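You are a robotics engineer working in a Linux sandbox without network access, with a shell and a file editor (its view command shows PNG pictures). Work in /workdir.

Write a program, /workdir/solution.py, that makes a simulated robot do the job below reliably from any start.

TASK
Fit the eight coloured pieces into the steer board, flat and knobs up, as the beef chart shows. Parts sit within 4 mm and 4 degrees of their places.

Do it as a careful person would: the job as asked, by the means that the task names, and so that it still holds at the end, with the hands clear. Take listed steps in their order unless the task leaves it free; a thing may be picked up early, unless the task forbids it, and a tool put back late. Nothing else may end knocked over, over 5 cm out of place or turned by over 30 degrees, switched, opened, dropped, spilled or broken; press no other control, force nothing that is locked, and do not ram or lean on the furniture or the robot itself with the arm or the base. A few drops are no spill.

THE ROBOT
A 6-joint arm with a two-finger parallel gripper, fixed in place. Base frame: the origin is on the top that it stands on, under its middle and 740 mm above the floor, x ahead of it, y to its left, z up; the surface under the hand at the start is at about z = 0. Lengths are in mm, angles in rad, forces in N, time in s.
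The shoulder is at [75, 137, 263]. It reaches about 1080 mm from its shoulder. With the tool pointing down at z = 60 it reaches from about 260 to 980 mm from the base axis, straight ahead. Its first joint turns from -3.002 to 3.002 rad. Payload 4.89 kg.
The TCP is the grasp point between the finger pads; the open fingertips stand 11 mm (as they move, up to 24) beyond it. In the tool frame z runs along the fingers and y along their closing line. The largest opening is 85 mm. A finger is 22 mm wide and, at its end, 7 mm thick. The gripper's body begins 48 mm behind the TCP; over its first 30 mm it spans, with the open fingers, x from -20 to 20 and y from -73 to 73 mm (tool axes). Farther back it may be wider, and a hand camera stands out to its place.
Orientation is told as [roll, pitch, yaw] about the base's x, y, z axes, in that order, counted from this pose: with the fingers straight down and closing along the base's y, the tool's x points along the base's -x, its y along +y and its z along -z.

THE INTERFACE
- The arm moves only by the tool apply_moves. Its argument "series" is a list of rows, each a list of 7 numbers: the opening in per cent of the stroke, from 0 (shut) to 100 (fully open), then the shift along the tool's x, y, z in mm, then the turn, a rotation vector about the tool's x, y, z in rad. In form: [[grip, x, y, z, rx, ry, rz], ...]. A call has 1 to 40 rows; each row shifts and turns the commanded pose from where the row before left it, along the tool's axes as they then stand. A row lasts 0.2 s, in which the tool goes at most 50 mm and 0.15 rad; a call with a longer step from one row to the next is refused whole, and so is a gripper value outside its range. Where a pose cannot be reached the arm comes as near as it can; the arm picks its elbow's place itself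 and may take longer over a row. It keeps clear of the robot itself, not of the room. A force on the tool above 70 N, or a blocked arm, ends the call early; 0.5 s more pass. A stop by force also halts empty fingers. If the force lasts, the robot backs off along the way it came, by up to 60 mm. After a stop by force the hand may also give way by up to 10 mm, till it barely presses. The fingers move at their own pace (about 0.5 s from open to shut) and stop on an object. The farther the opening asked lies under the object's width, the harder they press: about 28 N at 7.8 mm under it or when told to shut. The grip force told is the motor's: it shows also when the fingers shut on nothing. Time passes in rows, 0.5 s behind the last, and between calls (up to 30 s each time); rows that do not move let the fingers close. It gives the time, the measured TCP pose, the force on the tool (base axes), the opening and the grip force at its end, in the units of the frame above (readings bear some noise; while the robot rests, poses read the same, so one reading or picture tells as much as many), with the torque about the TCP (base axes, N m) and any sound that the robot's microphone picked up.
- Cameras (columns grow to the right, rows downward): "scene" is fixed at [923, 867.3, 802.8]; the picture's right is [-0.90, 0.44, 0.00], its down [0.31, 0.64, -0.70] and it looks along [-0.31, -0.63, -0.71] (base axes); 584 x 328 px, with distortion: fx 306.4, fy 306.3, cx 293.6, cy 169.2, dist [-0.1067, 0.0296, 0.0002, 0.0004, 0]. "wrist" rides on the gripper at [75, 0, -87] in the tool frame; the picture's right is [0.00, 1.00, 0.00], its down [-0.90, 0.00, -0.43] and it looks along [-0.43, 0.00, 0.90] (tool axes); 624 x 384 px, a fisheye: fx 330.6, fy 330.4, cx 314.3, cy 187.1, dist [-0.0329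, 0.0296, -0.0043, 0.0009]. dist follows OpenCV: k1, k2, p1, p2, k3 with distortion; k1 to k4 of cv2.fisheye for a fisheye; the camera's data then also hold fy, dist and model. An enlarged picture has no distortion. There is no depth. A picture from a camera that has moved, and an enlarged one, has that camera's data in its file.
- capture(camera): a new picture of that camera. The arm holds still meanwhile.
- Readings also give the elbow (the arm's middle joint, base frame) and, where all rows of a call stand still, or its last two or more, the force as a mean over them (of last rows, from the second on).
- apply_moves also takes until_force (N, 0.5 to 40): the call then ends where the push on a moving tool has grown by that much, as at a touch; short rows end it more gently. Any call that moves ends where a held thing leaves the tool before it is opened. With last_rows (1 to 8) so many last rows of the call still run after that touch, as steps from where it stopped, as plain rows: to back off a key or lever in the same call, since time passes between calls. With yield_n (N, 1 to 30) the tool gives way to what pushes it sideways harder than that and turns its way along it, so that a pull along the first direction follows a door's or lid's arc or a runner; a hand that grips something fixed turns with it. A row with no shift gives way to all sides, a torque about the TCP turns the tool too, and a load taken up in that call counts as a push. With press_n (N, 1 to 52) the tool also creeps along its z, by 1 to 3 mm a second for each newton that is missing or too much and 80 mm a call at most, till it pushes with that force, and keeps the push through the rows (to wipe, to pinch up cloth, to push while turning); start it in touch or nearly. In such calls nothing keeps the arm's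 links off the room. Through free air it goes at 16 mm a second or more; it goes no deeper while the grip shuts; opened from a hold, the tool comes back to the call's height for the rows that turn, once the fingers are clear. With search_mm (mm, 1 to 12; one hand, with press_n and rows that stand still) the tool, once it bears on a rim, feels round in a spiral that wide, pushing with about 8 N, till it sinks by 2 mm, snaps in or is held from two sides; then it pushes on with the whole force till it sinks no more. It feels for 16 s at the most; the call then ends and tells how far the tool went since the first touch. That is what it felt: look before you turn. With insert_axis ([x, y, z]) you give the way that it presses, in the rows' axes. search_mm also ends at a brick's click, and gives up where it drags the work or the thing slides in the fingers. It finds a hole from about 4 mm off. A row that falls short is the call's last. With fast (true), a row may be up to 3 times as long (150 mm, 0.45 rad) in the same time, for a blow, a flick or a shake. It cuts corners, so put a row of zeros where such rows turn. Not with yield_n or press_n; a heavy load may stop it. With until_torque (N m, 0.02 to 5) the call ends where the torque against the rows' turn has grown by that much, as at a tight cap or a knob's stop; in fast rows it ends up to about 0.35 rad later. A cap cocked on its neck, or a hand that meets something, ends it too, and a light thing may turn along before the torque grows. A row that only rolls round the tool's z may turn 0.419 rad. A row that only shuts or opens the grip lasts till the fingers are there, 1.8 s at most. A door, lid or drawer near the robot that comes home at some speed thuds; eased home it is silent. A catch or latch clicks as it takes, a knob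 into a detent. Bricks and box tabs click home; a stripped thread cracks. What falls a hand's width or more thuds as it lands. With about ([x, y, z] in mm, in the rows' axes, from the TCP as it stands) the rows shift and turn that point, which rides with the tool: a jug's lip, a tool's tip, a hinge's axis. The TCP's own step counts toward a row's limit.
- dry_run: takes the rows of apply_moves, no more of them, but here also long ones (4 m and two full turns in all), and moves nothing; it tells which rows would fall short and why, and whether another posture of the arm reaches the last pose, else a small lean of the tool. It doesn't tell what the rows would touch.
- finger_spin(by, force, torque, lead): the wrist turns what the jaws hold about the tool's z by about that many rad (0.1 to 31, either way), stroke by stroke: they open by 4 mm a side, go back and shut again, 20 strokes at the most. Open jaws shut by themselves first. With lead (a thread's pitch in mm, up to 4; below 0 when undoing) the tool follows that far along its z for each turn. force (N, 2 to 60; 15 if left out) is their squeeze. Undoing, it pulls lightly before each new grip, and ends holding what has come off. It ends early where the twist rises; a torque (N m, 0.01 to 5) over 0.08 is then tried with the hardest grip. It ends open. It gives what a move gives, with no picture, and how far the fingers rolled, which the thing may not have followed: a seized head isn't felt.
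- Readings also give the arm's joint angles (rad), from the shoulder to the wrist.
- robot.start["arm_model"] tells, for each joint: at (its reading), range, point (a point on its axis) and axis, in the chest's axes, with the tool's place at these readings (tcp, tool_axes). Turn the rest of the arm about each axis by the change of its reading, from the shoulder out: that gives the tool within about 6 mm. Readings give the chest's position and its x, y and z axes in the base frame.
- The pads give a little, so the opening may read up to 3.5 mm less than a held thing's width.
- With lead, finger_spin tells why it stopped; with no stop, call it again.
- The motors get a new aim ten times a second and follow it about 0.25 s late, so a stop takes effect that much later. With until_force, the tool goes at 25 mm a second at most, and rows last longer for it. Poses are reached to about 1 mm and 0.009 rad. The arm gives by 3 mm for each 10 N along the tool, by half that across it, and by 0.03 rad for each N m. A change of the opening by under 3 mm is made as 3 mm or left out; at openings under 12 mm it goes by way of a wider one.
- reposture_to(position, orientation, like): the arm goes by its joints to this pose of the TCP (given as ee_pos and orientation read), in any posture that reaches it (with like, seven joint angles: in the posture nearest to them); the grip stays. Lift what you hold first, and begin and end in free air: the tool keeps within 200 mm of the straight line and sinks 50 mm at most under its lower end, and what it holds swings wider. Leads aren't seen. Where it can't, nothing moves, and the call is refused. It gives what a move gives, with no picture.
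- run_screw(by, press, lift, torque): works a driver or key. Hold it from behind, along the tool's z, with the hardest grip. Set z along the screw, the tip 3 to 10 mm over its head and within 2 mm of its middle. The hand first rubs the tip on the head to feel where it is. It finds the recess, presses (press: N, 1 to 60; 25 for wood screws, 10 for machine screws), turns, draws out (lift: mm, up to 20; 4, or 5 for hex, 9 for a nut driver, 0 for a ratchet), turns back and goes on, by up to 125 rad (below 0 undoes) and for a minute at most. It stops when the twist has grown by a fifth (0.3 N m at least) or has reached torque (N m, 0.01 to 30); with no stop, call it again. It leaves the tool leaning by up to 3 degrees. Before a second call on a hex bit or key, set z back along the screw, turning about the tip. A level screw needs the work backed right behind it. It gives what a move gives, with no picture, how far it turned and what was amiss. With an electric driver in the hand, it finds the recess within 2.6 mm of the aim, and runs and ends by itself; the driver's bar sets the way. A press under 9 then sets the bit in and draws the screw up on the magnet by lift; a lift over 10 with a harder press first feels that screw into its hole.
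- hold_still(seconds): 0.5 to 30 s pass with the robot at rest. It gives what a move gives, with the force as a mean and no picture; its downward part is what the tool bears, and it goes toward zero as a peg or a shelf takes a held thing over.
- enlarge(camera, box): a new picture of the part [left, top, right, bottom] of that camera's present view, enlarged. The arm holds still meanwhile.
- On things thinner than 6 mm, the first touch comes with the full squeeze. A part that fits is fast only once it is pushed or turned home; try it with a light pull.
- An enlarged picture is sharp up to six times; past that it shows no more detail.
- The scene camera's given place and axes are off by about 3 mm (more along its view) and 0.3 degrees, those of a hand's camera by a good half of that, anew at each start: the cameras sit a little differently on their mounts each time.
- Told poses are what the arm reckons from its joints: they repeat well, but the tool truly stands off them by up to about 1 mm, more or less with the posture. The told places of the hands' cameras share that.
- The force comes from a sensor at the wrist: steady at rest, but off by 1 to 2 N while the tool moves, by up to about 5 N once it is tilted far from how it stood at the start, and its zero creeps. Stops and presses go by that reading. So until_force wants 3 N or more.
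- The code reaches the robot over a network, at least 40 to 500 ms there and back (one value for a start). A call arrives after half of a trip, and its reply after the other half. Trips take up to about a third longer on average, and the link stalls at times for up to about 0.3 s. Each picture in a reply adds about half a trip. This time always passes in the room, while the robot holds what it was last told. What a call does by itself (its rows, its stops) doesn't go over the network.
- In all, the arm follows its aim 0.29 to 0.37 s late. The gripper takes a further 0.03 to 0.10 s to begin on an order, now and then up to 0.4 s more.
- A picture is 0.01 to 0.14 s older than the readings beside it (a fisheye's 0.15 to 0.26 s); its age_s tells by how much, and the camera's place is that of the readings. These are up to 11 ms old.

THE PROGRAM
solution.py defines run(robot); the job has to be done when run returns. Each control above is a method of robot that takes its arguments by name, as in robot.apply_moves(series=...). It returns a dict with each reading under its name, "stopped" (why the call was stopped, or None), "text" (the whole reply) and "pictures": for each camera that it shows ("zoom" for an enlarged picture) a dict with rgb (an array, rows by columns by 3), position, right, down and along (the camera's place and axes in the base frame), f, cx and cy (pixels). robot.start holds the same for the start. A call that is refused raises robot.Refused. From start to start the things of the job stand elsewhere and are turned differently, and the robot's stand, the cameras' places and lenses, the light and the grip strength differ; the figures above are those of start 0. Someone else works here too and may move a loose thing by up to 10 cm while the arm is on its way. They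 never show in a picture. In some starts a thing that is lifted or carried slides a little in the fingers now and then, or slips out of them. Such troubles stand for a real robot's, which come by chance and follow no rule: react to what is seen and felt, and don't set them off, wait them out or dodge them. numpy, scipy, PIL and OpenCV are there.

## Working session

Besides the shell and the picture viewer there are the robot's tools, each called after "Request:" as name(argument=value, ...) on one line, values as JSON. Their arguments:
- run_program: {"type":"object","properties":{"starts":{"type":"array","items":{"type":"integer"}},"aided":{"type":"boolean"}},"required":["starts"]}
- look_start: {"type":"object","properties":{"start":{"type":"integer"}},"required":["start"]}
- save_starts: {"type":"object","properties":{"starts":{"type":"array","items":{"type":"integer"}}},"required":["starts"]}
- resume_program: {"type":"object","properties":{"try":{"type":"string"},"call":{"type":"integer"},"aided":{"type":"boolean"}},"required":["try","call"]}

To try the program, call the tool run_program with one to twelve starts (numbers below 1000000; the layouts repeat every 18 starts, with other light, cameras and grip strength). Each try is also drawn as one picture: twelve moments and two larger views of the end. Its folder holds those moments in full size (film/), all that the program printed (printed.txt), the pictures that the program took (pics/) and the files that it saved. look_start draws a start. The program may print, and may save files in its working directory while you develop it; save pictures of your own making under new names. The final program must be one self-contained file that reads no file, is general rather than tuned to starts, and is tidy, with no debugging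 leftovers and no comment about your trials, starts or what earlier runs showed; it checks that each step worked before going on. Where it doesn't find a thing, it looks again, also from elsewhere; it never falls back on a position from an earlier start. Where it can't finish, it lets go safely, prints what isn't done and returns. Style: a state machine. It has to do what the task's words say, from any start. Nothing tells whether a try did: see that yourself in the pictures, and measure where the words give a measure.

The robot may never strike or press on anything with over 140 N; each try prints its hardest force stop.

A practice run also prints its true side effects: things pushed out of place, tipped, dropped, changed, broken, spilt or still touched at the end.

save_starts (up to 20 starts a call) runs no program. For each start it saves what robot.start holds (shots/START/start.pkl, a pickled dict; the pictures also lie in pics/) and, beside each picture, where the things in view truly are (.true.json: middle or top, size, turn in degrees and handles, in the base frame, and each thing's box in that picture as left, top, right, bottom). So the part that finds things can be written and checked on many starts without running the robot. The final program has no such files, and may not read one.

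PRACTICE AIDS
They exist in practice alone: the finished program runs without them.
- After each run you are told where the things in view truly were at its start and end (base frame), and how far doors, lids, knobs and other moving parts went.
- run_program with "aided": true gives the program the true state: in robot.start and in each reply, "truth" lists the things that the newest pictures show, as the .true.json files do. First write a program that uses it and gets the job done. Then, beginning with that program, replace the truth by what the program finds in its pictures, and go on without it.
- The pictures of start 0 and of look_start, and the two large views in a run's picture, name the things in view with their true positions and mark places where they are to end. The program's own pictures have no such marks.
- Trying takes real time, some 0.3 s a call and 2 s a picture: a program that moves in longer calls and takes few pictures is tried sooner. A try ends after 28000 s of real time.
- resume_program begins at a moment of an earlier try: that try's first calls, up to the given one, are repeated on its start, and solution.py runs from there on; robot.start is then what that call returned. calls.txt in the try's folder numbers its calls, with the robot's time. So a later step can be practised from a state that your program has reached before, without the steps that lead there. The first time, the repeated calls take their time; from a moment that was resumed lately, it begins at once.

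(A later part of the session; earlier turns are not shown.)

View /tmp/a.png

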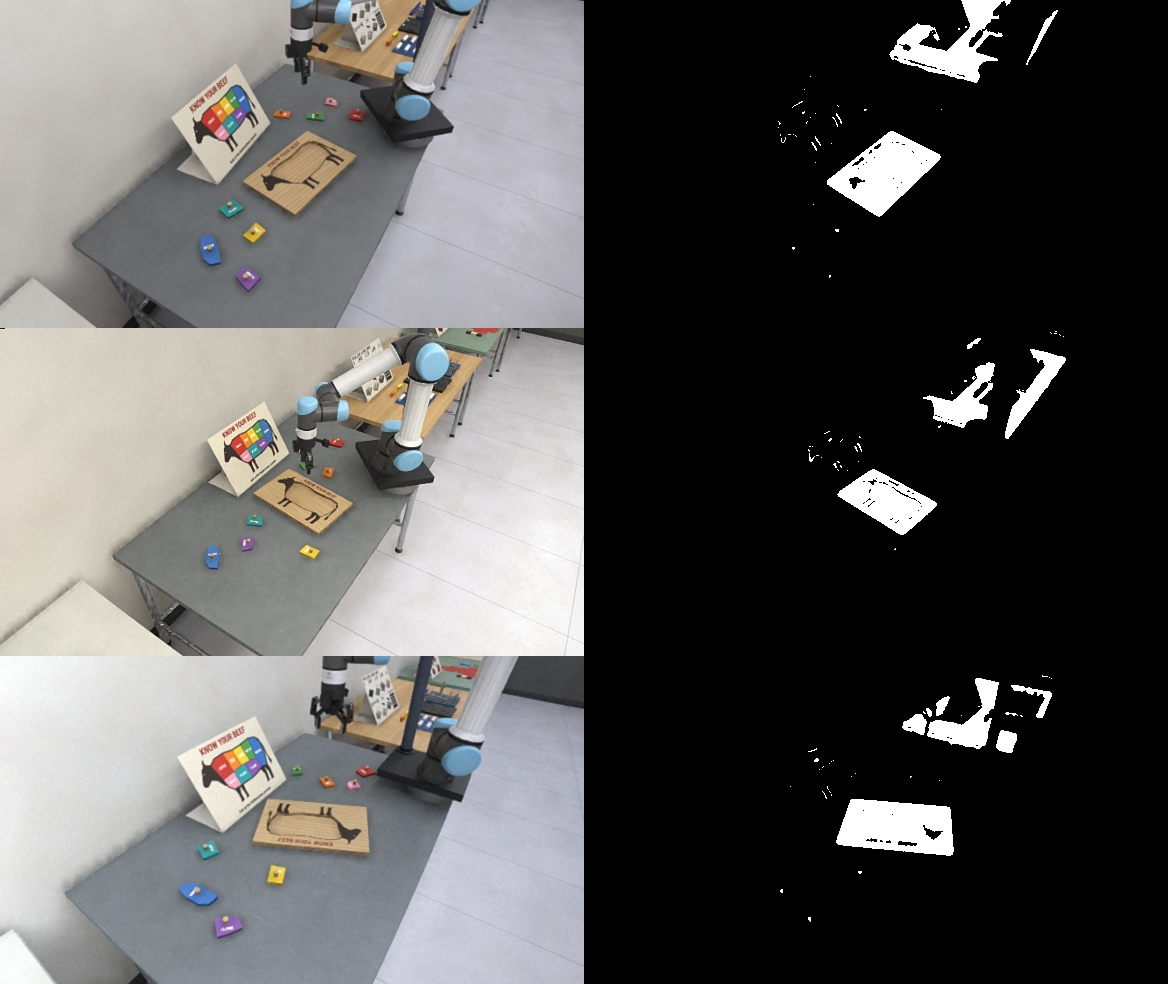

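```bash
cd /workdir/dev; wc -l p*.py; cat p1.py
```

```text
  204 p1.py
  486 p2.py
  262 p3.py
  132 p4.py
  422 p5.py
 1506 total
"""Fit the eight knobbed pieces into the steer board, as the beef chart shows them.

Lengths are in mm and angles in rad. A pose is a 4 x 4 matrix in the base frame.
"""
from collections import Counter

import cv2
import numpy as np
from scipy import ndimage
from scipy.spatial.transform import Rotation

# --------------------------------------------------------------------------- poses

DOWN = np.diag([-1.0, 1.0, -1.0])
UP = np.array([0.0, 0.0, 1.0])


def wrap(angle):
    return (angle + np.pi) % (2 * np.pi) - np.pi


def unit(v):
    return v / (np.linalg.norm(v, axis=-1, keepdims=True) + 1e-12)


def turn(axis, angle):
    """Rotation matrices about a base axis (0, 1 or 2), for one angle or many."""
    c, s = np.cos(angle), np.sin(angle)
    i, j = (axis + 1) % 3, (axis + 2) % 3
    m = np.zeros(np.shape(angle) + (3, 3))
    m[..., axis, axis] = 1
    m[..., i, i], m[..., i, j], m[..., j, i], m[..., j, j] = c, -s, s, c
    return m


def make_pose(position, rotation):
    pose = np.eye(4)
    pose[:3, :3], pose[:3, 3] = rotation, position
    return pose


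def flat_pose(x, y, z, yaw=0.0):
    return make_pose([x, y, z], turn(2, yaw))


def shifted(pose, shift):
    return make_pose(pose[:3, 3] + shift, pose[:3, :3])


def inverse(pose):
    return np.linalg.inv(pose)


def apply(pose, points):
    return points @ pose[:3, :3].T + pose[:3, 3]


def yaw_of(pose):
    return np.arctan2(pose[1, 0] - pose[0, 1], pose[0, 0] + pose[1, 1])


def tilt_of(pose):
    return np.arccos(np.clip(pose[2, 2], -1, 1))


def levelled(pose, z):
    return flat_pose(pose[0, 3], pose[1, 3], z, yaw_of(pose))


def apart(a, b, radius):
    """How far a thing of this radius moves at most, from one pose to another."""
    return np.linalg.norm(b[:3, 3] - a[:3, 3]) + radius * np.linalg.norm(rotation_between(a, b))


def rotation_between(a, b):
    """The rotation vector that leads from pose a to pose b, in the axes of a."""
    return Rotation.from_matrix(a[:3, :3].T @ b[:3, :3]).as_rotvec()


# --------------------------------------------------------------------------- polygons

def at_height(xy, z):
    xy = np.asarray(xy, float)
    return np.concatenate([xy, np.broadcast_to(np.asarray(z, float)[..., None], xy.shape[:-1] + (1,))], -1)


def side_normals(polygon):
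    """Outward normals of the sides of an anticlockwise polygon."""
    along = unit(np.roll(polygon, -1, 0) - polygon)
    return np.c_[along[:, 1], -along[:, 0]]


def grown(polygon, by):
    after = side_normals(polygon)
    before = np.roll(after, 1, 0)
    return polygon + by * (after + before) / (1 + (after * before).sum(1))[:, None]


def outline_points(polygon, step, end_gap=0.0):
    """Points along a polygon's sides, with their outward normals."""
    points, normals = [], []
    for a, b, normal in zip(polygon, np.roll(polygon, -1, 0), side_normals(polygon)):
        length = np.linalg.norm(b - a)
        if length > 2 * end_gap:
            along = np.linspace(end_gap, length - end_gap, int(length / step) + 2)
            points.append(a + along[:, None] * (b - a) / length)
            normals.append(np.tile(normal, (len(along), 1)))
    return np.concatenate(points), np.concatenate(normals)


def depth_in(polygon, points):
    """How far points lie inside a polygon; below zero outside."""
    a, side = polygon, np.roll(polygon, -1, 0) - polygon
    rel = np.asarray(points)[..., None, :2] - a
    t = np.clip((rel * side).sum(-1) / (side * side).sum(-1), 0, 1)
    distance = np.linalg.norm(rel - t[..., None] * side, axis=-1).min(-1)
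    spans = (rel[..., 1] < 0) != (rel[..., 1] < side[:, 1])
    left = (side[:, 0] * rel[..., 1] > side[:, 1] * rel[..., 0]) == (side[:, 1] > 0)
    return np.where((spans & left).sum(-1) % 2 == 1, distance, -distance)


def grid_in(polygon, step, margin):
    low, high = polygon.min(0), polygon.max(0)
    grid = np.mgrid[low[0]:high[0]:step, low[1]:high[1]:step].reshape(2, -1).T
    return grid[depth_in(polygon, grid) > margin]


def rectangle(x0, y0, x1, y1):
    return np.array([(x0, y0), (x1, y0), (x1, y1), (x0, y1)], float)


# --------------------------------------------------------------------------- the puzzle
# The board's frame lies under its middle; x runs to the steer's tail and y to its back.

CORNERS = dict(A=(-105, 64), B=(-80, 78), C=(-35, 80), D=(11, 73), E=(57, 75), F=(108, 81), G=(142, 74),
               H=(156, 46), I=(153, 1), J=(138, -42), K=(108, -36), L=(75, -45), M=(40, -50), N=(-26, -48.7),
               O=(-62, -48), P=(-82, -28), Q=(-88, 2), R=(-30, 6), S=(16, 10), T=(34, 9.25), U=(64, 8), V=(98, 2))
CUTS = dict(chuck="QRCBA", rib="RSDC", loin="SUED", sirloin="UVFE", round="KJIHGFV", flank="MLKVUT",
            plate="NMTSR", brisket="PONRQ")
HEAD = np.array([(-95.7, 66.7), (-122.3, 74.1), (-126.4, 86.0), (-120.1, 98.1), (-132.2, 90.0), (-136.3, 75.0),
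                 (-147.5, 68.5), (-157.9, 48.2), (-172.0, 23.8), (-169.5, 13.1), (-156.1, 9.0), (-132.5, 20.9),
                 (-112.4, 10.3), (-96.2, -16.0), (-83.5, -28.5)])
LEGS = [np.array(leg) for leg in (
    [(-64.9, -47.9), (-59.9, -73.3), (-60.8, -93.5), (-66.1, -102.2), (-47.9, -102.2), (-47, -74.1), (-38, -49.9)],
    [(-36.9, -49.9), (-33.2, -71.9), (-31.0, -93.9), (-35.0, -101.2), (-19.0, -101.2), (-21, -73.7), (-16.7, -49.9)],
    [(91.9, -40.4), (103.9, -68.0), (100.2, -93.9), (95.0, -101.2), (112.2, -101.2), (119.2, -63.9), (116.5, -40.2)],
    [(115.2, -40.2), (128.0, -65.8), (128.1, -93.9), (123.1, -102.2), (141.0, -102.2), (145.1, -62), (141.1, -40.2)])]
TAIL = np.array([(154.5, 52.4), (159.7, 16.8), (161.0, -14.6), (159.1, -36.1), (164.1, -52.0), (172.1, -37.9),
                 (166.0, -15.8), (166.3, 26.0), (158.3, 63.9), (144.4, 73.2)])
BODY = np.array([CORNERS[c] for c in "AQPONMLKJIHGFEDCB"], float)
PLAY = 0.55                     # each piece is this much smaller than its cut, the recess this much larger
RECESS, RIM = grown(BODY, PLAY), grown(BODY, 4.0)
BOARD_OUTLINE = rectangle(-195, -125, 195, 125)
BOARD_TOP, RECESS_FLOOR = 20.0, 10.0
THICKNESS, EDGE_RADIUS, KNOB_TOP, KNOB_RADIUS = 12.0, 0.8, 32.0, 8.0

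# The chart's frame lies under the middle of its foot; its face leans back toward +y.
CHART_HALF_WIDTH, CHART_HALF_DEPTH, CHART_HEIGHT, CHART_SLOPE = 210.0, 100.0, 266.0, np.pi / 3
CHART_SCALE, CHART_PRINT_HEIGHT = 1.05, 136.0


def on_chart(xy):
    """Where points of the steer's drawing lie on the chart's face."""
    z = CHART_PRINT_HEIGHT + CHART_SCALE * xy[:, 1] * np.sin(CHART_SLOPE)
    return np.c_[CHART_SCALE * xy[:, 0], z / np.tan(CHART_SLOPE) - CHART_HALF_DEPTH, z]


class Shape:
    """A piece. Its frame lies on its underside, below the knob, with the board's axes."""

    def __init__(self, name):
        self.name = name
        self.cut = np.array([CORNERS[c] for c in CUTS[name]], float)
        moments = cv2.moments(self.cut.astype(np.float32))
        self.area = moments["m00"]
        self.home = np.array([moments["m10"], moments["m01"]]) / self.area + (0, 6)
        self.outline = grown(self.cut, -PLAY) - self.home
        self.seat = flat_pose(*self.home, RECESS_FLOOR)
        self.radius = np.linalg.norm(self.outline, axis=1).max()
        self.corners = np.r_[at_height(self.outline, 0), at_height(self.outline, THICKNESS)]
        self.edge, self.normal = outline_points(self.outline, 1.2, 2.0)
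        self.face = at_height(grid_in(self.outline, 3.0, 2.0), THICKNESS)
        self.label = at_height(grid_in(rectangle(-10, -23, 10, -14), 1.0, 0), THICKNESS)
        self.knob = at_height(grid_in(rectangle(-4, -4, 4, 4), 1.5, 0), KNOB_TOP)


SHAPES = {name: Shape(name) for name in CUTS}


def print_edges():
    """Points on the edges of the dark steer print, with normals that point from dark to light."""
    parts = [RIM, HEAD, TAIL] + LEGS
    points, normals = [], []
    for part in parts:
        p, n = outline_points(part, 2.0, 2.0)
        free = np.all([depth_in(other, p + 1.5 * n) < -1 for other in parts if other is not part], 0)
        points.append(p[free])
        normals.append(n[free])
    outer = sum(map(len, points))
    p, n = outline_points(RECESS, 2.0, 2.0)
    return np.concatenate(points + [p]), np.concatenate(normals + [-n]), outer


PRINT_EDGE, PRINT_NORMAL, OUTER_EDGES = print_edges()
```

```bash
cd /workdir/dev; cat p2.py
```

```text
# --------------------------------------------------------------------------- pictures

# Hue (degrees) and saturation ranges, once the camera's colour cast is taken out.
COLOURS = dict(chuck=(-3, 14, 0.42, 1), rib=(14, 29, 0.45, 1), loin=(39, 62, 0.40, 1), sirloin=(85, 145, 0.22, 1),
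               plate=(160, 194, 0.27, 1), round=(209, 235, 0.36, 1), flank=(255, 305, 0.19, 1),
               brisket=(-40, -1, 0.17, 0.50), wood=(27, 40, 0.21, 0.50))
# The upper outline of a finger in the hand camera's picture: x/z at shut jaws, its growth per mm of
# opening, and y/z.
FINGER_SKYLINE = np.array([(0.0, 0.0040, 0.07), (0.075, 0.0042, 0.07), (0.115, 0.0044, 0.12), (0.135, 0.0050, 0.25),
                           (0.20, 0.0056, 0.31), (0.42, 0.0052, 0.31), (0.70, 0.0050, 0.50), (2.0, 0.0, 0.9)])


def colour_cast(rgb):
    """The colour of the grey things in a picture."""
    pixels = rgb[::3, ::3].reshape(-1, 3).astype(float)
    pixels = pixels[(pixels.max(1) > 60) & (pixels.max(1) < 245)]
    tints = pixels / pixels.mean(1, keepdims=True)
    grey = tints[np.ptp(tints, axis=1) < 0.27]
    return np.clip(np.median(grey, 0), 0.92, 1.08) if len(grey) > 200 else np.ones(3)


def past_fingers(slopes, opening):
    """Whether the hand camera's rays (x/z and y/z) pass the fingers."""
    x, y = np.abs(slopes[..., 0]), slopes[..., 1]
    across = FINGER_SKYLINE[:, 0] + FINGER_SKYLINE[:, 1] * opening
    return ((x < across[0] - 0.022) & (y < 0.6)) | (y < np.interp(x, across, FINGER_SKYLINE[:, 2]) - 0.02)


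class View:
    """A picture with its camera. For the hand camera, opening tells where the fingers hide the view."""

    def __init__(self, picture, cast, opening=None):
        self.rgb = (picture["rgb"] / cast).astype(np.float32)
        self.size = np.array(self.rgb.shape[1::-1])
        self.origin = np.array(picture["position"], float)
        self.axes = Rotation.from_matrix([picture[k] for k in ("right", "down", "along")]).as_matrix()
        self.focal = np.array([picture["f"], picture.get("fy", picture["f"])])
        self.centre = np.array([picture["cx"], picture["cy"]])
        self.model, self.dist = picture.get("model"), picture.get("dist")
        self.opening = opening
        self.hsv = cv2.cvtColor(cv2.GaussianBlur(self.rgb, (0, 0), 0.6) / 255, cv2.COLOR_RGB2HSV)
        self.masks = {}

    def bend(self, r):
        """The lens's distortion, as a factor on the distance r from the picture's centre."""
        k = self.dist
        if self.model == "fisheye":
            t = np.arctan(r) + 1e-9
            return t * (1 + k[0] * t**2 + k[1] * t**4 + k[2] * t**6 + k[3] * t**8) / (r + 1e-9)
        if self.model == "radial":
            r = np.minimum(r, 2.0)
            return 1 + k[0] * r**2 + k[1] * r**4 + k[4] * r**6
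        return np.ones_like(r)

    def slopes(self, points):
        local = (points - self.origin) @ self.axes.T
        return local[..., :2] / np.maximum(local[..., 2:], 1e-3)

    def project(self, points):
        xy = self.slopes(points)
        return self.centre + self.focal * xy * self.bend(np.linalg.norm(xy, axis=-1, keepdims=True))

    def ground(self, pixels, z):
        """The points at height z that these pixels show."""
        bent = (np.asarray(pixels, float) - self.centre) / self.focal
        xy = bent
        for _ in range(12 if self.model else 0):
            xy = bent / self.bend(np.linalg.norm(xy, axis=-1, keepdims=True))
        rays = at_height(xy, 1) @ self.axes
        return self.origin + rays * (z - self.origin[2]) / np.minimum(rays[..., 2:], -1e-3)

    def sees(self, points):
        """Whether points are in the picture and not behind the fingers."""
        pixels = self.project(points)
        seen = ((pixels > 2) & (pixels < self.size - 3)).all(-1)
        return seen if self.opening is None else seen & past_fingers(self.slopes(points), self.opening)

    def mask(self, colour):
        if colour not in self.masks:
            hue, saturation, value = np.moveaxis(self.hsv, -1, 0)
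            low, high, least, most = COLOURS[colour]
            self.masks[colour] = (((hue - low) % 360 < high - low) & (saturation > least) & (saturation <= most)
                                  & (value > 0.16))
        return self.masks[colour]

    def pick(self, image, points):
        """The values of an image at the pixels that show these points."""
        pixels = np.clip(np.round(self.project(points)), 0, self.size - 1).astype(int)
        return image[pixels[..., 1], pixels[..., 0]]

    def share(self, colour, points):
        """The share of the points that is seen to have this colour."""
        return (self.pick(self.mask(colour), points) & self.sees(points)).mean(-1)

    def sample(self, pixels):
        return np.stack([ndimage.map_coordinates(self.rgb[..., c], [pixels[..., 1], pixels[..., 0]], order=1,
                                                 mode="nearest") for c in range(3)], -1)

    def blobs(self, colour):
        """The patches of a colour, as arrays of pixels."""
        count, labels, stats, _ = cv2.connectedComponentsWithStats(self.mask(colour).astype(np.uint8))
        largest = 1 + np.argsort(-stats[1:, cv2.CC_STAT_AREA])[:12]
        return [np.argwhere(labels == i)[:, ::-1] for i in largest if stats[i, cv2.CC_STAT_AREA] >= 8]


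# --------------------------------------------------------------------------- fitting models to edges

STEP = 0.5                  # pixels between the samples across an edge
TOP, CREASE, FOOT = range(3)    # edges: a top against the background, a top against its side, the foot of a side


def along_profiles(values, by):
    """For each sample of each profile, the value that lies so many samples farther out."""
    return values[:, np.clip(np.arange(values.shape[1]) + by, 0, values.shape[1] - 1)]


class PrintModel:
    """The dark steer on the board's top; hidden(points) tells which points other things cover."""

    def __init__(self, hidden=None):
        self.hidden = hidden

    def edges(self, view, pose):
        points, normals = at_height(PRINT_EDGE, BOARD_TOP), at_height(PRINT_NORMAL, 0)
        free = np.ones(len(points), bool)
        if self.hidden is not None:
            free = ~(self.hidden(apply(pose, points)) | self.hidden(apply(pose, points + normals)))
        return points[free], normals[free], np.full(free.sum(), TOP)

    def scores(self, probe):
        """How much each sample looks like a step from dark to wood or paper, from 0 to 1."""
        rise = ndimage.gaussian_filter1d(np.sqrt(probe.profiles.mean(-1)), 2.0, axis=1, order=1).clip(0)
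        outer = along_profiles(probe.profiles, 4)
        return rise / (rise + 0.3) * (outer[..., 0] > outer[..., 2])


class ChartModel(PrintModel):
    def edges(self, view, pose):
        points, normals = PRINT_EDGE[:OUTER_EDGES], PRINT_NORMAL[:OUTER_EDGES]
        return on_chart(points), on_chart(points + normals) - on_chart(points), np.full(OUTER_EDGES, TOP)


class PieceModel:
    """A piece's outline; of a sunk piece, only the edges of its top."""

    def __init__(self, shape, sunk=False):
        self.shape, self.sunk = shape, sunk

    def edges(self, view, pose):
        eye = apply(inverse(pose), view.origin)
        edge, normals = self.shape.edge, at_height(self.shape.normal, 0)
        sight = eye - at_height(edge, THICKNESS / 2)
        lean = np.arctan2((sight * normals).sum(1), sight[:, 2])
        near = lean > 0
        out, up = EDGE_RADIUS * (np.cos(lean) - 1), EDGE_RADIUS * (1 - np.abs(np.sin(lean)))
        points = at_height(edge, np.where(near, up, THICKNESS - up)) + out[:, None] * normals
        creases = at_height(edge, THICKNESS - 0.3 * EDGE_RADIUS) - 0.3 * EDGE_RADIUS * normals
        if self.sunk:
            points, kinds = np.where(near[:, None], creases, points), np.where(near, CREASE, TOP)
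        else:
            kinds = np.r_[np.where(near, FOOT, TOP), np.full(near.sum(), CREASE)]
            points, normals = np.r_[points, creases[near]], np.r_[normals, normals[near]]
        free = ~hidden_by_knob(eye, points)
        return points[free], normals[free], kinds[free]

    def scores(self, probe):
        """How much each sample looks like an edge of its kind, from 0 to 1."""
        change = np.linalg.norm(ndimage.gaussian_filter1d(np.sqrt(probe.profiles), 2.0, axis=1, order=1), axis=-1)
        own = ndimage.map_coordinates(probe.view.mask(self.shape.name).astype(np.float32),
                                      [probe.samples[..., 1], probe.samples[..., 0]], order=1)
        inside, outside = along_profiles(own, -5), along_profiles(own, 5)
        inner = along_profiles(probe.profiles, -4)
        painted = np.maximum(inside, (np.ptp(inner, axis=-1) > 18) * 0.8 * np.maximum.accumulate(own, 1))
        kinds = probe.kinds[:, None]
        fitting = np.where(kinds == FOOT, painted, inside) * np.where(kinds == CREASE, 0.6, 1 - 0.7 * outside)
        return change / (change + 0.25) * fitting


def hidden_by_knob(eye, points):
    """Whether a piece's knob stands between the eye and points; all in the piece's frame."""
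    heights = np.linspace(THICKNESS, KNOB_TOP, 5)[:, None, None]
    passes = points + (eye - points) * (heights - points[:, 2:]) / (eye[2] - points[:, 2:])
    return (np.linalg.norm(passes[..., :2], axis=-1) < KNOB_RADIUS + 1.5).any(0)


def hidden_by(view, pieces):
    """A test for points that these pieces (shape, pose, height of the lowest part that shows) cover in a view."""
    cover = np.zeros(view.rgb.shape[:2], np.uint8)
    knob = rectangle(-KNOB_RADIUS, -KNOB_RADIUS, KNOB_RADIUS, KNOB_RADIUS)
    for shape, pose, lowest in pieces:
        body = grown(shape.outline, 0.7)
        for solid in (np.r_[at_height(body, lowest), at_height(body, THICKNESS)],
                      np.r_[at_height(knob, THICKNESS), at_height(knob, KNOB_TOP)]):
            pixels = np.clip(view.project(apply(pose, solid)), -1e4, 1e4).round().astype(np.int32)
            cv2.fillConvexPoly(cover, cv2.convexHull(pixels), 1)
    return lambda points: view.pick(cover, points) > 0


class Probe:
    """Colour profiles across a model's edges, where a pose puts them in a picture; reach is in mm."""

    def __init__(self, view, model, pose, reach):
        points, normals, kinds = model.edges(view, pose)
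        seen = view.sees(apply(pose, points + normals)) & view.sees(apply(pose, points - normals))
        self.view, self.points, self.kinds, normals = view, points[seen], kinds[seen], normals[seen]
        self.blind = len(self.points) < 12
        if self.blind:
            return
        self.pixels = view.project(apply(pose, self.points))
        outward = view.project(apply(pose, self.points + normals)) - self.pixels
        along = unit(view.project(apply(pose, self.points + np.cross(UP, normals))) - self.pixels)
        self.across = unit(outward - along * (outward * along).sum(1, keepdims=True))
        self.reach = max(reach * np.median((outward * self.across).sum(1)), 2.0)
        self.middle = int(self.reach / STEP) + 7
        self.offsets = np.arange(-self.middle, self.middle + 1) * STEP
        self.samples = self.pixels[:, None] + self.offsets[:, None] * self.across[:, None]
        self.profiles = view.sample(self.samples)
        self.scores = model.scores(self)

    def shifts(self, pose):
        """How many pixels outward the edge points lie with another pose."""
        return ((self.view.project(apply(pose, self.points)) - self.pixels) * self.across).sum(1)

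    def slopes(self, start, moved):
        """How the shifts change with each of the six ways to move."""
        small = np.array([1e-2] * 3 + [1e-4] * 3)
        shifts = self.shifts(nudged(start, moved))
        return np.stack([self.shifts(nudged(start, moved + d)) - shifts for d in np.diag(small)], 1) / small

    def edges(self):
        """How many pixels outward the best edge lies on each profile, and whether it is one."""
        nearness = np.where(np.abs(self.offsets) <= self.reach, 1 - 0.3 * (self.offsets / self.reach)**2, 0)
        index = np.argmax(self.scores * nearness, 1)
        index = np.clip(index, 5, len(self.offsets) - 6)
        window = np.take_along_axis(self.profiles, (index[:, None] + np.arange(-5, 6))[..., None], 1)
        inner = window[:, :2].mean(1)
        step = window[:, -2:].mean(1) - inner
        blend = ((window[:, 2:-2] - inner[:, None]) * step[:, None]).sum(-1) / ((step**2).sum(-1)[:, None] + 1e-6)
        place = index + 3.5 - np.clip(blend, 0, 1).sum(1)
        return (place - self.middle) * STEP, self.scores[np.arange(len(index)), index] > 0.22


def nudged(pose, moved):
    """A pose, shifted along and turned about its own axes."""
    return pose @ make_pose(moved[:3], Rotation.from_rotvec(moved[3:]).as_matrix())


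class Fit:
    """A fitted pose, with the share and number of the visible edge points that agree with it."""

    def __init__(self, pose, share=0.0, count=0, spread=np.inf):
        self.pose, self.share, self.count, self.spread = pose, share, count, spread


def vote(view, model, pose, sigma, reach):
    """Of many small moves of a pose, the one that puts the most of the model's edges on the picture's."""
    probe = Probe(view, model, pose, reach)
    if probe.blind:
        return np.zeros(6)
    random = np.random.default_rng(0)
    slopes = probe.slopes(pose, np.zeros(6)) / STEP
    rows = np.arange(len(slopes))
    tries = random.normal(size=(2500, 6)) * sigma * random.uniform(0.2, 1.3, (2500, 1))
    for blur in np.geomspace(max(probe.reach / STEP / 4, 2.5), 1.2, 5):
        wide = ndimage.grey_dilation(probe.scores, size=(1, 2 * int(blur / 2) + 1))
        wide = ndimage.gaussian_filter1d(wide, blur / 2, axis=1)
        wide[:, [0, -1]] = 0
        columns = np.clip(np.round(probe.middle + tries @ slopes.T), 0, 2 * probe.middle).astype(int)
        totals = wide[rows, columns].mean(1) - 0.006 * ((tries / sigma)**2).sum(1)
        best = tries[np.argsort(-totals)[:60]]
        spread = np.linalg.cholesky(np.linalg.inv(slopes.T @ slopes / len(rows) * 6 / blur**2 + np.diag(6 / sigma**2)))
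        tries = np.r_[best, np.repeat(best, 25, 0) + random.normal(size=(1500, 6)) @ spread.T]
    return best[0]


def fit_edges(view, model, start, sigma, reaches, search=0.0):
    """Moves a pose till the model's edges lie on the picture's.

    sigma says how far the pose may be off along and about its own axes. Edges are first voted on within
    the distance search, if that is given, and then looked for within each of the reaches in turn (mm).
    """
    sigma = np.asarray(sigma, float)
    moved = vote(view, model, start, sigma, search) if search else np.zeros(6)
    for reach in reaches:
        probe = Probe(view, model, nudged(start, moved), reach)
        if probe.blind:
            return Fit(nudged(start, moved))
        found, good = probe.edges()
        slopes = probe.slopes(start, moved)
        trust = good * np.where(probe.kinds == CREASE, 0.2, 1)
        for tolerance in np.maximum(probe.reach * np.array([0.6, 0.3, 0.2, 0.15]), 0.4):
            miss = probe.shifts(nudged(start, moved)) - found
            weight = trust / (1 + (miss / tolerance)**2)**2 / (3 * tolerance)**2
            normal = slopes.T @ (weight[:, None] * slopes) + np.diag(sigma**-2)
            moved = moved - np.linalg.solve(normal, slopes.T @ (weight * miss) + moved / sigma**2)
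    agree = (good & (np.abs(probe.shifts(nudged(start, moved)) - found) < 1.0))[probe.kinds != CREASE]
    spread = np.sqrt(np.diag(np.linalg.inv(normal))[:2].sum())
    return Fit(nudged(start, moved), agree.sum() / max(len(agree), 1), agree.sum(), spread)


# --------------------------------------------------------------------------- finding things

REACH = 1180.0      # nothing of the job lies farther from the base


def board_template(step):
    """What the board looks like from above: +1 on wood, below 0 on the print and round the board."""
    half = int(250 / step)
    grid = np.stack(np.meshgrid(*[np.arange(-half, half + 1) * step] * 2), -1)
    depth = depth_in(BOARD_OUTLINE, grid)
    template = np.where(depth > 0, 1.0, np.where(depth > -22, -1.5, 0.0))
    for part in [HEAD, TAIL] + LEGS:
        template[depth_in(part, grid) > 0] = -4
    template[depth_in(RIM, grid) > 0] = 0
    return template.astype(np.float32)


def find_board(view):
    """Looks for the board all over a picture; gives the best fit, or None."""
    step = 5.0
    axis = np.arange(-REACH, REACH, step)
    grid = at_height(np.stack(np.meshgrid(axis, axis), -1), BOARD_TOP)
    wood = view.pick(view.mask("wood"), grid)
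    plan = (np.where(wood, 1.0, -0.6) * view.sees(grid)).astype(np.float32)
    wood = cv2.blur((plan > 0).astype(np.float32), (21, 21)) > 0.45
    wood &= np.linalg.norm(grid[..., :2], axis=-1) < REACH - 150
    if not wood.any():
        return None
    template = board_template(step)
    half = len(template) // 2
    low, high = np.argwhere(wood).min(0) - 30, np.argwhere(wood).max(0) + 31
    low, high = np.maximum(low, 0), np.minimum(high, len(axis))
    plan = np.pad(plan, half)[low[0]:high[0] + 2 * half, low[1]:high[1] + 2 * half]
    guesses = []
    for degrees in range(0, 360, 4):
        turned = cv2.warpAffine(template, cv2.getRotationMatrix2D((half, half), -degrees, 1), template.shape)
        _, score, _, (column, row) = cv2.minMaxLoc(cv2.matchTemplate(plan, turned, cv2.TM_CCORR))
        guesses.append((score, flat_pose(axis[low[1] + column], axis[low[0] + row], 0, np.radians(degrees))))
    peaks = [g for i, g in enumerate(guesses) if g[0] >= max(guesses[i - 1][0], guesses[(i + 1) % len(guesses)][0])]
    fits = [fit_edges(view, PrintModel(), pose, [6, 6, 1, 0.003, 0.003, 0.03], [3, 2], search=14)
            for _, pose in sorted(peaks, key=lambda g: -g[0])[:3]]
    return max(fits, key=lambda fit: fit.count)


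def measure_board(view, guess, pieces):
    """The board's pose as this view has it, or None. The pieces that hide some of it are given in its frame."""
    fit = Fit(guess)
    for sigma, search in (([3, 3, 1.5, 0.003, 0.003, 0.01], 9), ([1, 1, 1, 0.003, 0.003, 0.005], 0)):
        hidden = hidden_by(view, [(shape, fit.pose @ pose, lowest) for shape, pose, lowest in pieces])
        fit = fit_edges(view, PrintModel(hidden), fit.pose, sigma, [2, 1], search)
    return fit if fit.share > 0.6 and fit.count > 80 else None


CHART_CUTS = {name: on_chart(grid_in(shape.cut, 11, 3)) for name, shape in SHAPES.items()}


def cuts_shown(view, turns, places):
    """For many turns and places of the chart: how many of its cuts show in their colours."""
    return sum(view.share(name, points @ turns.transpose(0, 2, 1) + places[:, None])
               for name, points in CHART_CUTS.items())


def chart_evidence(view, chart):
    return cuts_shown(view, chart[None, :3, :3], chart[None, :3, 3])[0]


def find_chart(view):
    """Looks for the chart by its coloured cuts, each of which has to show at its place in the drawing."""
    yaws = np.radians(np.arange(0, 360, 3))
    turns = turn(2, yaws)
    best, pose = 0, None
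    for name, points in CHART_CUTS.items():
        middle = points.mean(0)
        for blob in view.blobs(name)[:3]:
            places = view.ground(blob.mean(0), middle[2]) - turns @ middle
            score = cuts_shown(view, turns, places)
            if score.max() > best:
                best, pose = score.max(), flat_pose(*places[score.argmax()], yaws[score.argmax()])
    if best < 2.2:
        return None
    fit = fit_edges(view, ChartModel(), pose, [15, 15, 1, 0.003, 0.003, 0.06], [6, 3], search=25)
    return levelled(fit.pose, 0) if fit.count > 60 else None


def behind_chart(view, chart, points):
    """Whether the chart's face, or its margin, lies between the camera and points."""
    eye, local = apply(inverse(chart), view.origin), apply(inverse(chart), points)
    normal = np.array([0, -np.sin(CHART_SLOPE), np.cos(CHART_SLOPE)])
    foot = np.array([0, -CHART_HALF_DEPTH, 0])
    t = ((foot - eye) @ normal) / ((local - eye) @ normal)
    hit = eye + t[..., None] * (local - eye)
    return (t > 0) & (np.abs(hit[..., 0]) < CHART_HALF_WIDTH) & (hit[..., 2] > 30) & (hit[..., 2] < CHART_HEIGHT)


def spot_piece(view, shape, chart):
    """Places where a patch of a piece's colour and size shows, likeliest first."""
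    spots = []
    for blob in view.blobs(shape.name):
        place = view.ground(blob.mean(0), THICKNESS / 2)
        if np.linalg.norm(place[:2]) > REACH or (chart is not None and behind_chart(view, chart, place)):
            continue
        corners = view.ground(blob.mean(0) + np.array([(0, 0), (1, 0), (0, 1)]), THICKNESS / 2)
        size = len(blob) * abs(np.cross(corners[1] - corners[0], corners[2] - corners[0])[2]) / shape.area
        extent = np.linalg.norm(view.ground(blob, THICKNESS / 2) - place, axis=1).max()
        if 0.12 < size < 2.2 and extent < shape.radius + 35:
            spots.append((abs(np.log(size)), place))
    return [place for _, place in sorted(spots, key=lambda spot: spot[0])]


def markings(view, shape, pose):
    """How well a piece's knob and label show where a pose puts them, from 0 to 1."""
    knob, label = apply(pose, shape.knob), apply(pose, shape.label)
    face = np.median(view.pick(view.hsv[..., 1], apply(pose, shape.face)))
    lettered = ((view.pick(view.hsv[..., 1], label) < 0.6 * face) & view.sees(label)).mean()
    return 0.5 * (1 - view.share(shape.name, knob)) + 0.5 * min(lettered / 0.15, 1)


def measure_piece(view, shape, place, z=0.0):
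    """The pose of a piece that lies near a place, whichever way it is turned; None if it isn't there."""
    patches = [blob for blob in view.blobs(shape.name)
               if np.linalg.norm(view.ground(blob.mean(0), z + THICKNESS)[:2] - place[:2]) < shape.radius]
    if not patches:
        return None
    pixels = np.concatenate([blob for blob in patches if len(blob) > 0.1 * len(patches[0])])
    ways = turn(2, np.linspace(0, 2 * np.pi, 36, endpoint=False))[:, :2, 0]
    hull = cv2.convexHull(pixels.astype(np.int32))[:, 0]
    extents = (view.ground(hull, z + THICKNESS)[:, :2] @ ways.T).max(0)
    guesses = []
    for yaw in np.radians(np.arange(0, 360, 4)):
        pose = flat_pose(place[0], place[1], z, yaw)
        for _ in range(2):
            points = apply(pose, shape.corners)
            flat = view.origin + (points - view.origin) * ((z + THICKNESS - view.origin[2])
                                                           / (points[:, 2:] - view.origin[2]))
            gap = extents - (flat[:, :2] @ ways.T).max(0)
            shift = 2 * gap @ ways / len(ways)
            pose = shifted(pose, [*shift, 0])
        guesses.append((np.abs(gap - ways @ shift).mean(), pose))
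    peaks = [g for i, g in enumerate(guesses) if g[0] <= min(guesses[i - 1][0], guesses[(i + 1) % len(guesses)][0])]
    fits = [fit_edges(view, PieceModel(shape), pose, [2, 2, 2, 0.005, 0.005, 0.05], [1.5, 1], search=6)
            for _, pose in sorted(peaks, key=lambda g: g[0])[:4]]
    return max(fits, key=lambda fit: fit.share + markings(view, shape, fit.pose))


def measure_loose(view, shape, place, board):
    """The pose of a piece near a place, flat on the table or lying anyhow on the board; None if it isn't there."""
    sight = (place - view.origin) / (place[2] - view.origin[2])
    near_board = board is not None and depth_in(BOARD_OUTLINE, apply(inverse(board), place)) > -shape.radius - 10
    fits = []
    for z in (0.0, RECESS_FLOOR, BOARD_TOP + 1, BOARD_TOP + 12)[:4 if near_board else 1]:
        fit = measure_piece(view, shape, place + z * sight, z)
        if fit is None:
            continue
        fits.append((fit.share + 0.1, fit))
        for lean in ((0, 0), (0.25, 0), (-0.25, 0), (0, 0.25), (0, -0.25)) if near_board else ():
            pose = fit.pose @ make_pose([0, 0, 0], turn(0, lean[0]) @ turn(1, lean[1]))
            leaning = fit_edges(view, PieceModel(shape), pose, [3, 3, 6, 0.15, 0.15, 0.06], [2, 1.5, 1], search=9)
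            fits.append((leaning.share, leaning))
    fits = [(score + markings(view, shape, fit.pose), fit) for score, fit in fits
            if fit.share > 0.55 and fit.count > 0.3 * len(shape.edge) and fit.pose[2, 3] > -8]
    if not fits:
        return None
    pose = max(fits, key=lambda pair: pair[0])[1].pose
    if tilt_of(pose) < 0.04:
        for z in (0.0, RECESS_FLOOR, BOARD_TOP + 1):
            if abs(pose[2, 3] - z) < 5 or not near_board:
                return levelled(pose, z)
    return pose


def measure_seated(view, shape, board, guess):
    """The pose, in the board's frame, of a piece that lies down in the recess near a guess; else None."""
    pose = board @ guess
    if view.share(shape.name, apply(pose, shape.face)) < 0.35:
        return None
    model = PieceModel(shape, sunk=True)
    flat = fit_edges(view, model, pose, [2, 2, 0.1, 0.001, 0.001, 0.03], [1.5, 1], search=6)
    free = fit_edges(view, model, flat.pose, [2, 2, 5, 0.05, 0.05, 0.03], [2, 1.5, 1])
    raised = apply(inverse(board) @ free.pose, shape.corners)[:, 2].max() - RECESS_FLOOR - THICKNESS
    print("   seated", shape.name, round(flat.share, 2), flat.count, round(free.share, 2), round(raised, 1),
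          (inverse(shape.seat) @ inverse(board) @ flat.pose)[:2, 3].round(2), round(np.degrees(yaw_of(inverse(board) @ flat.pose)), 2))  # DEBUG
    if flat.share < 0.5 or (raised > 6 and free.count > flat.count):
        return None
    return levelled(inverse(board) @ flat.pose, RECESS_FLOOR)
```

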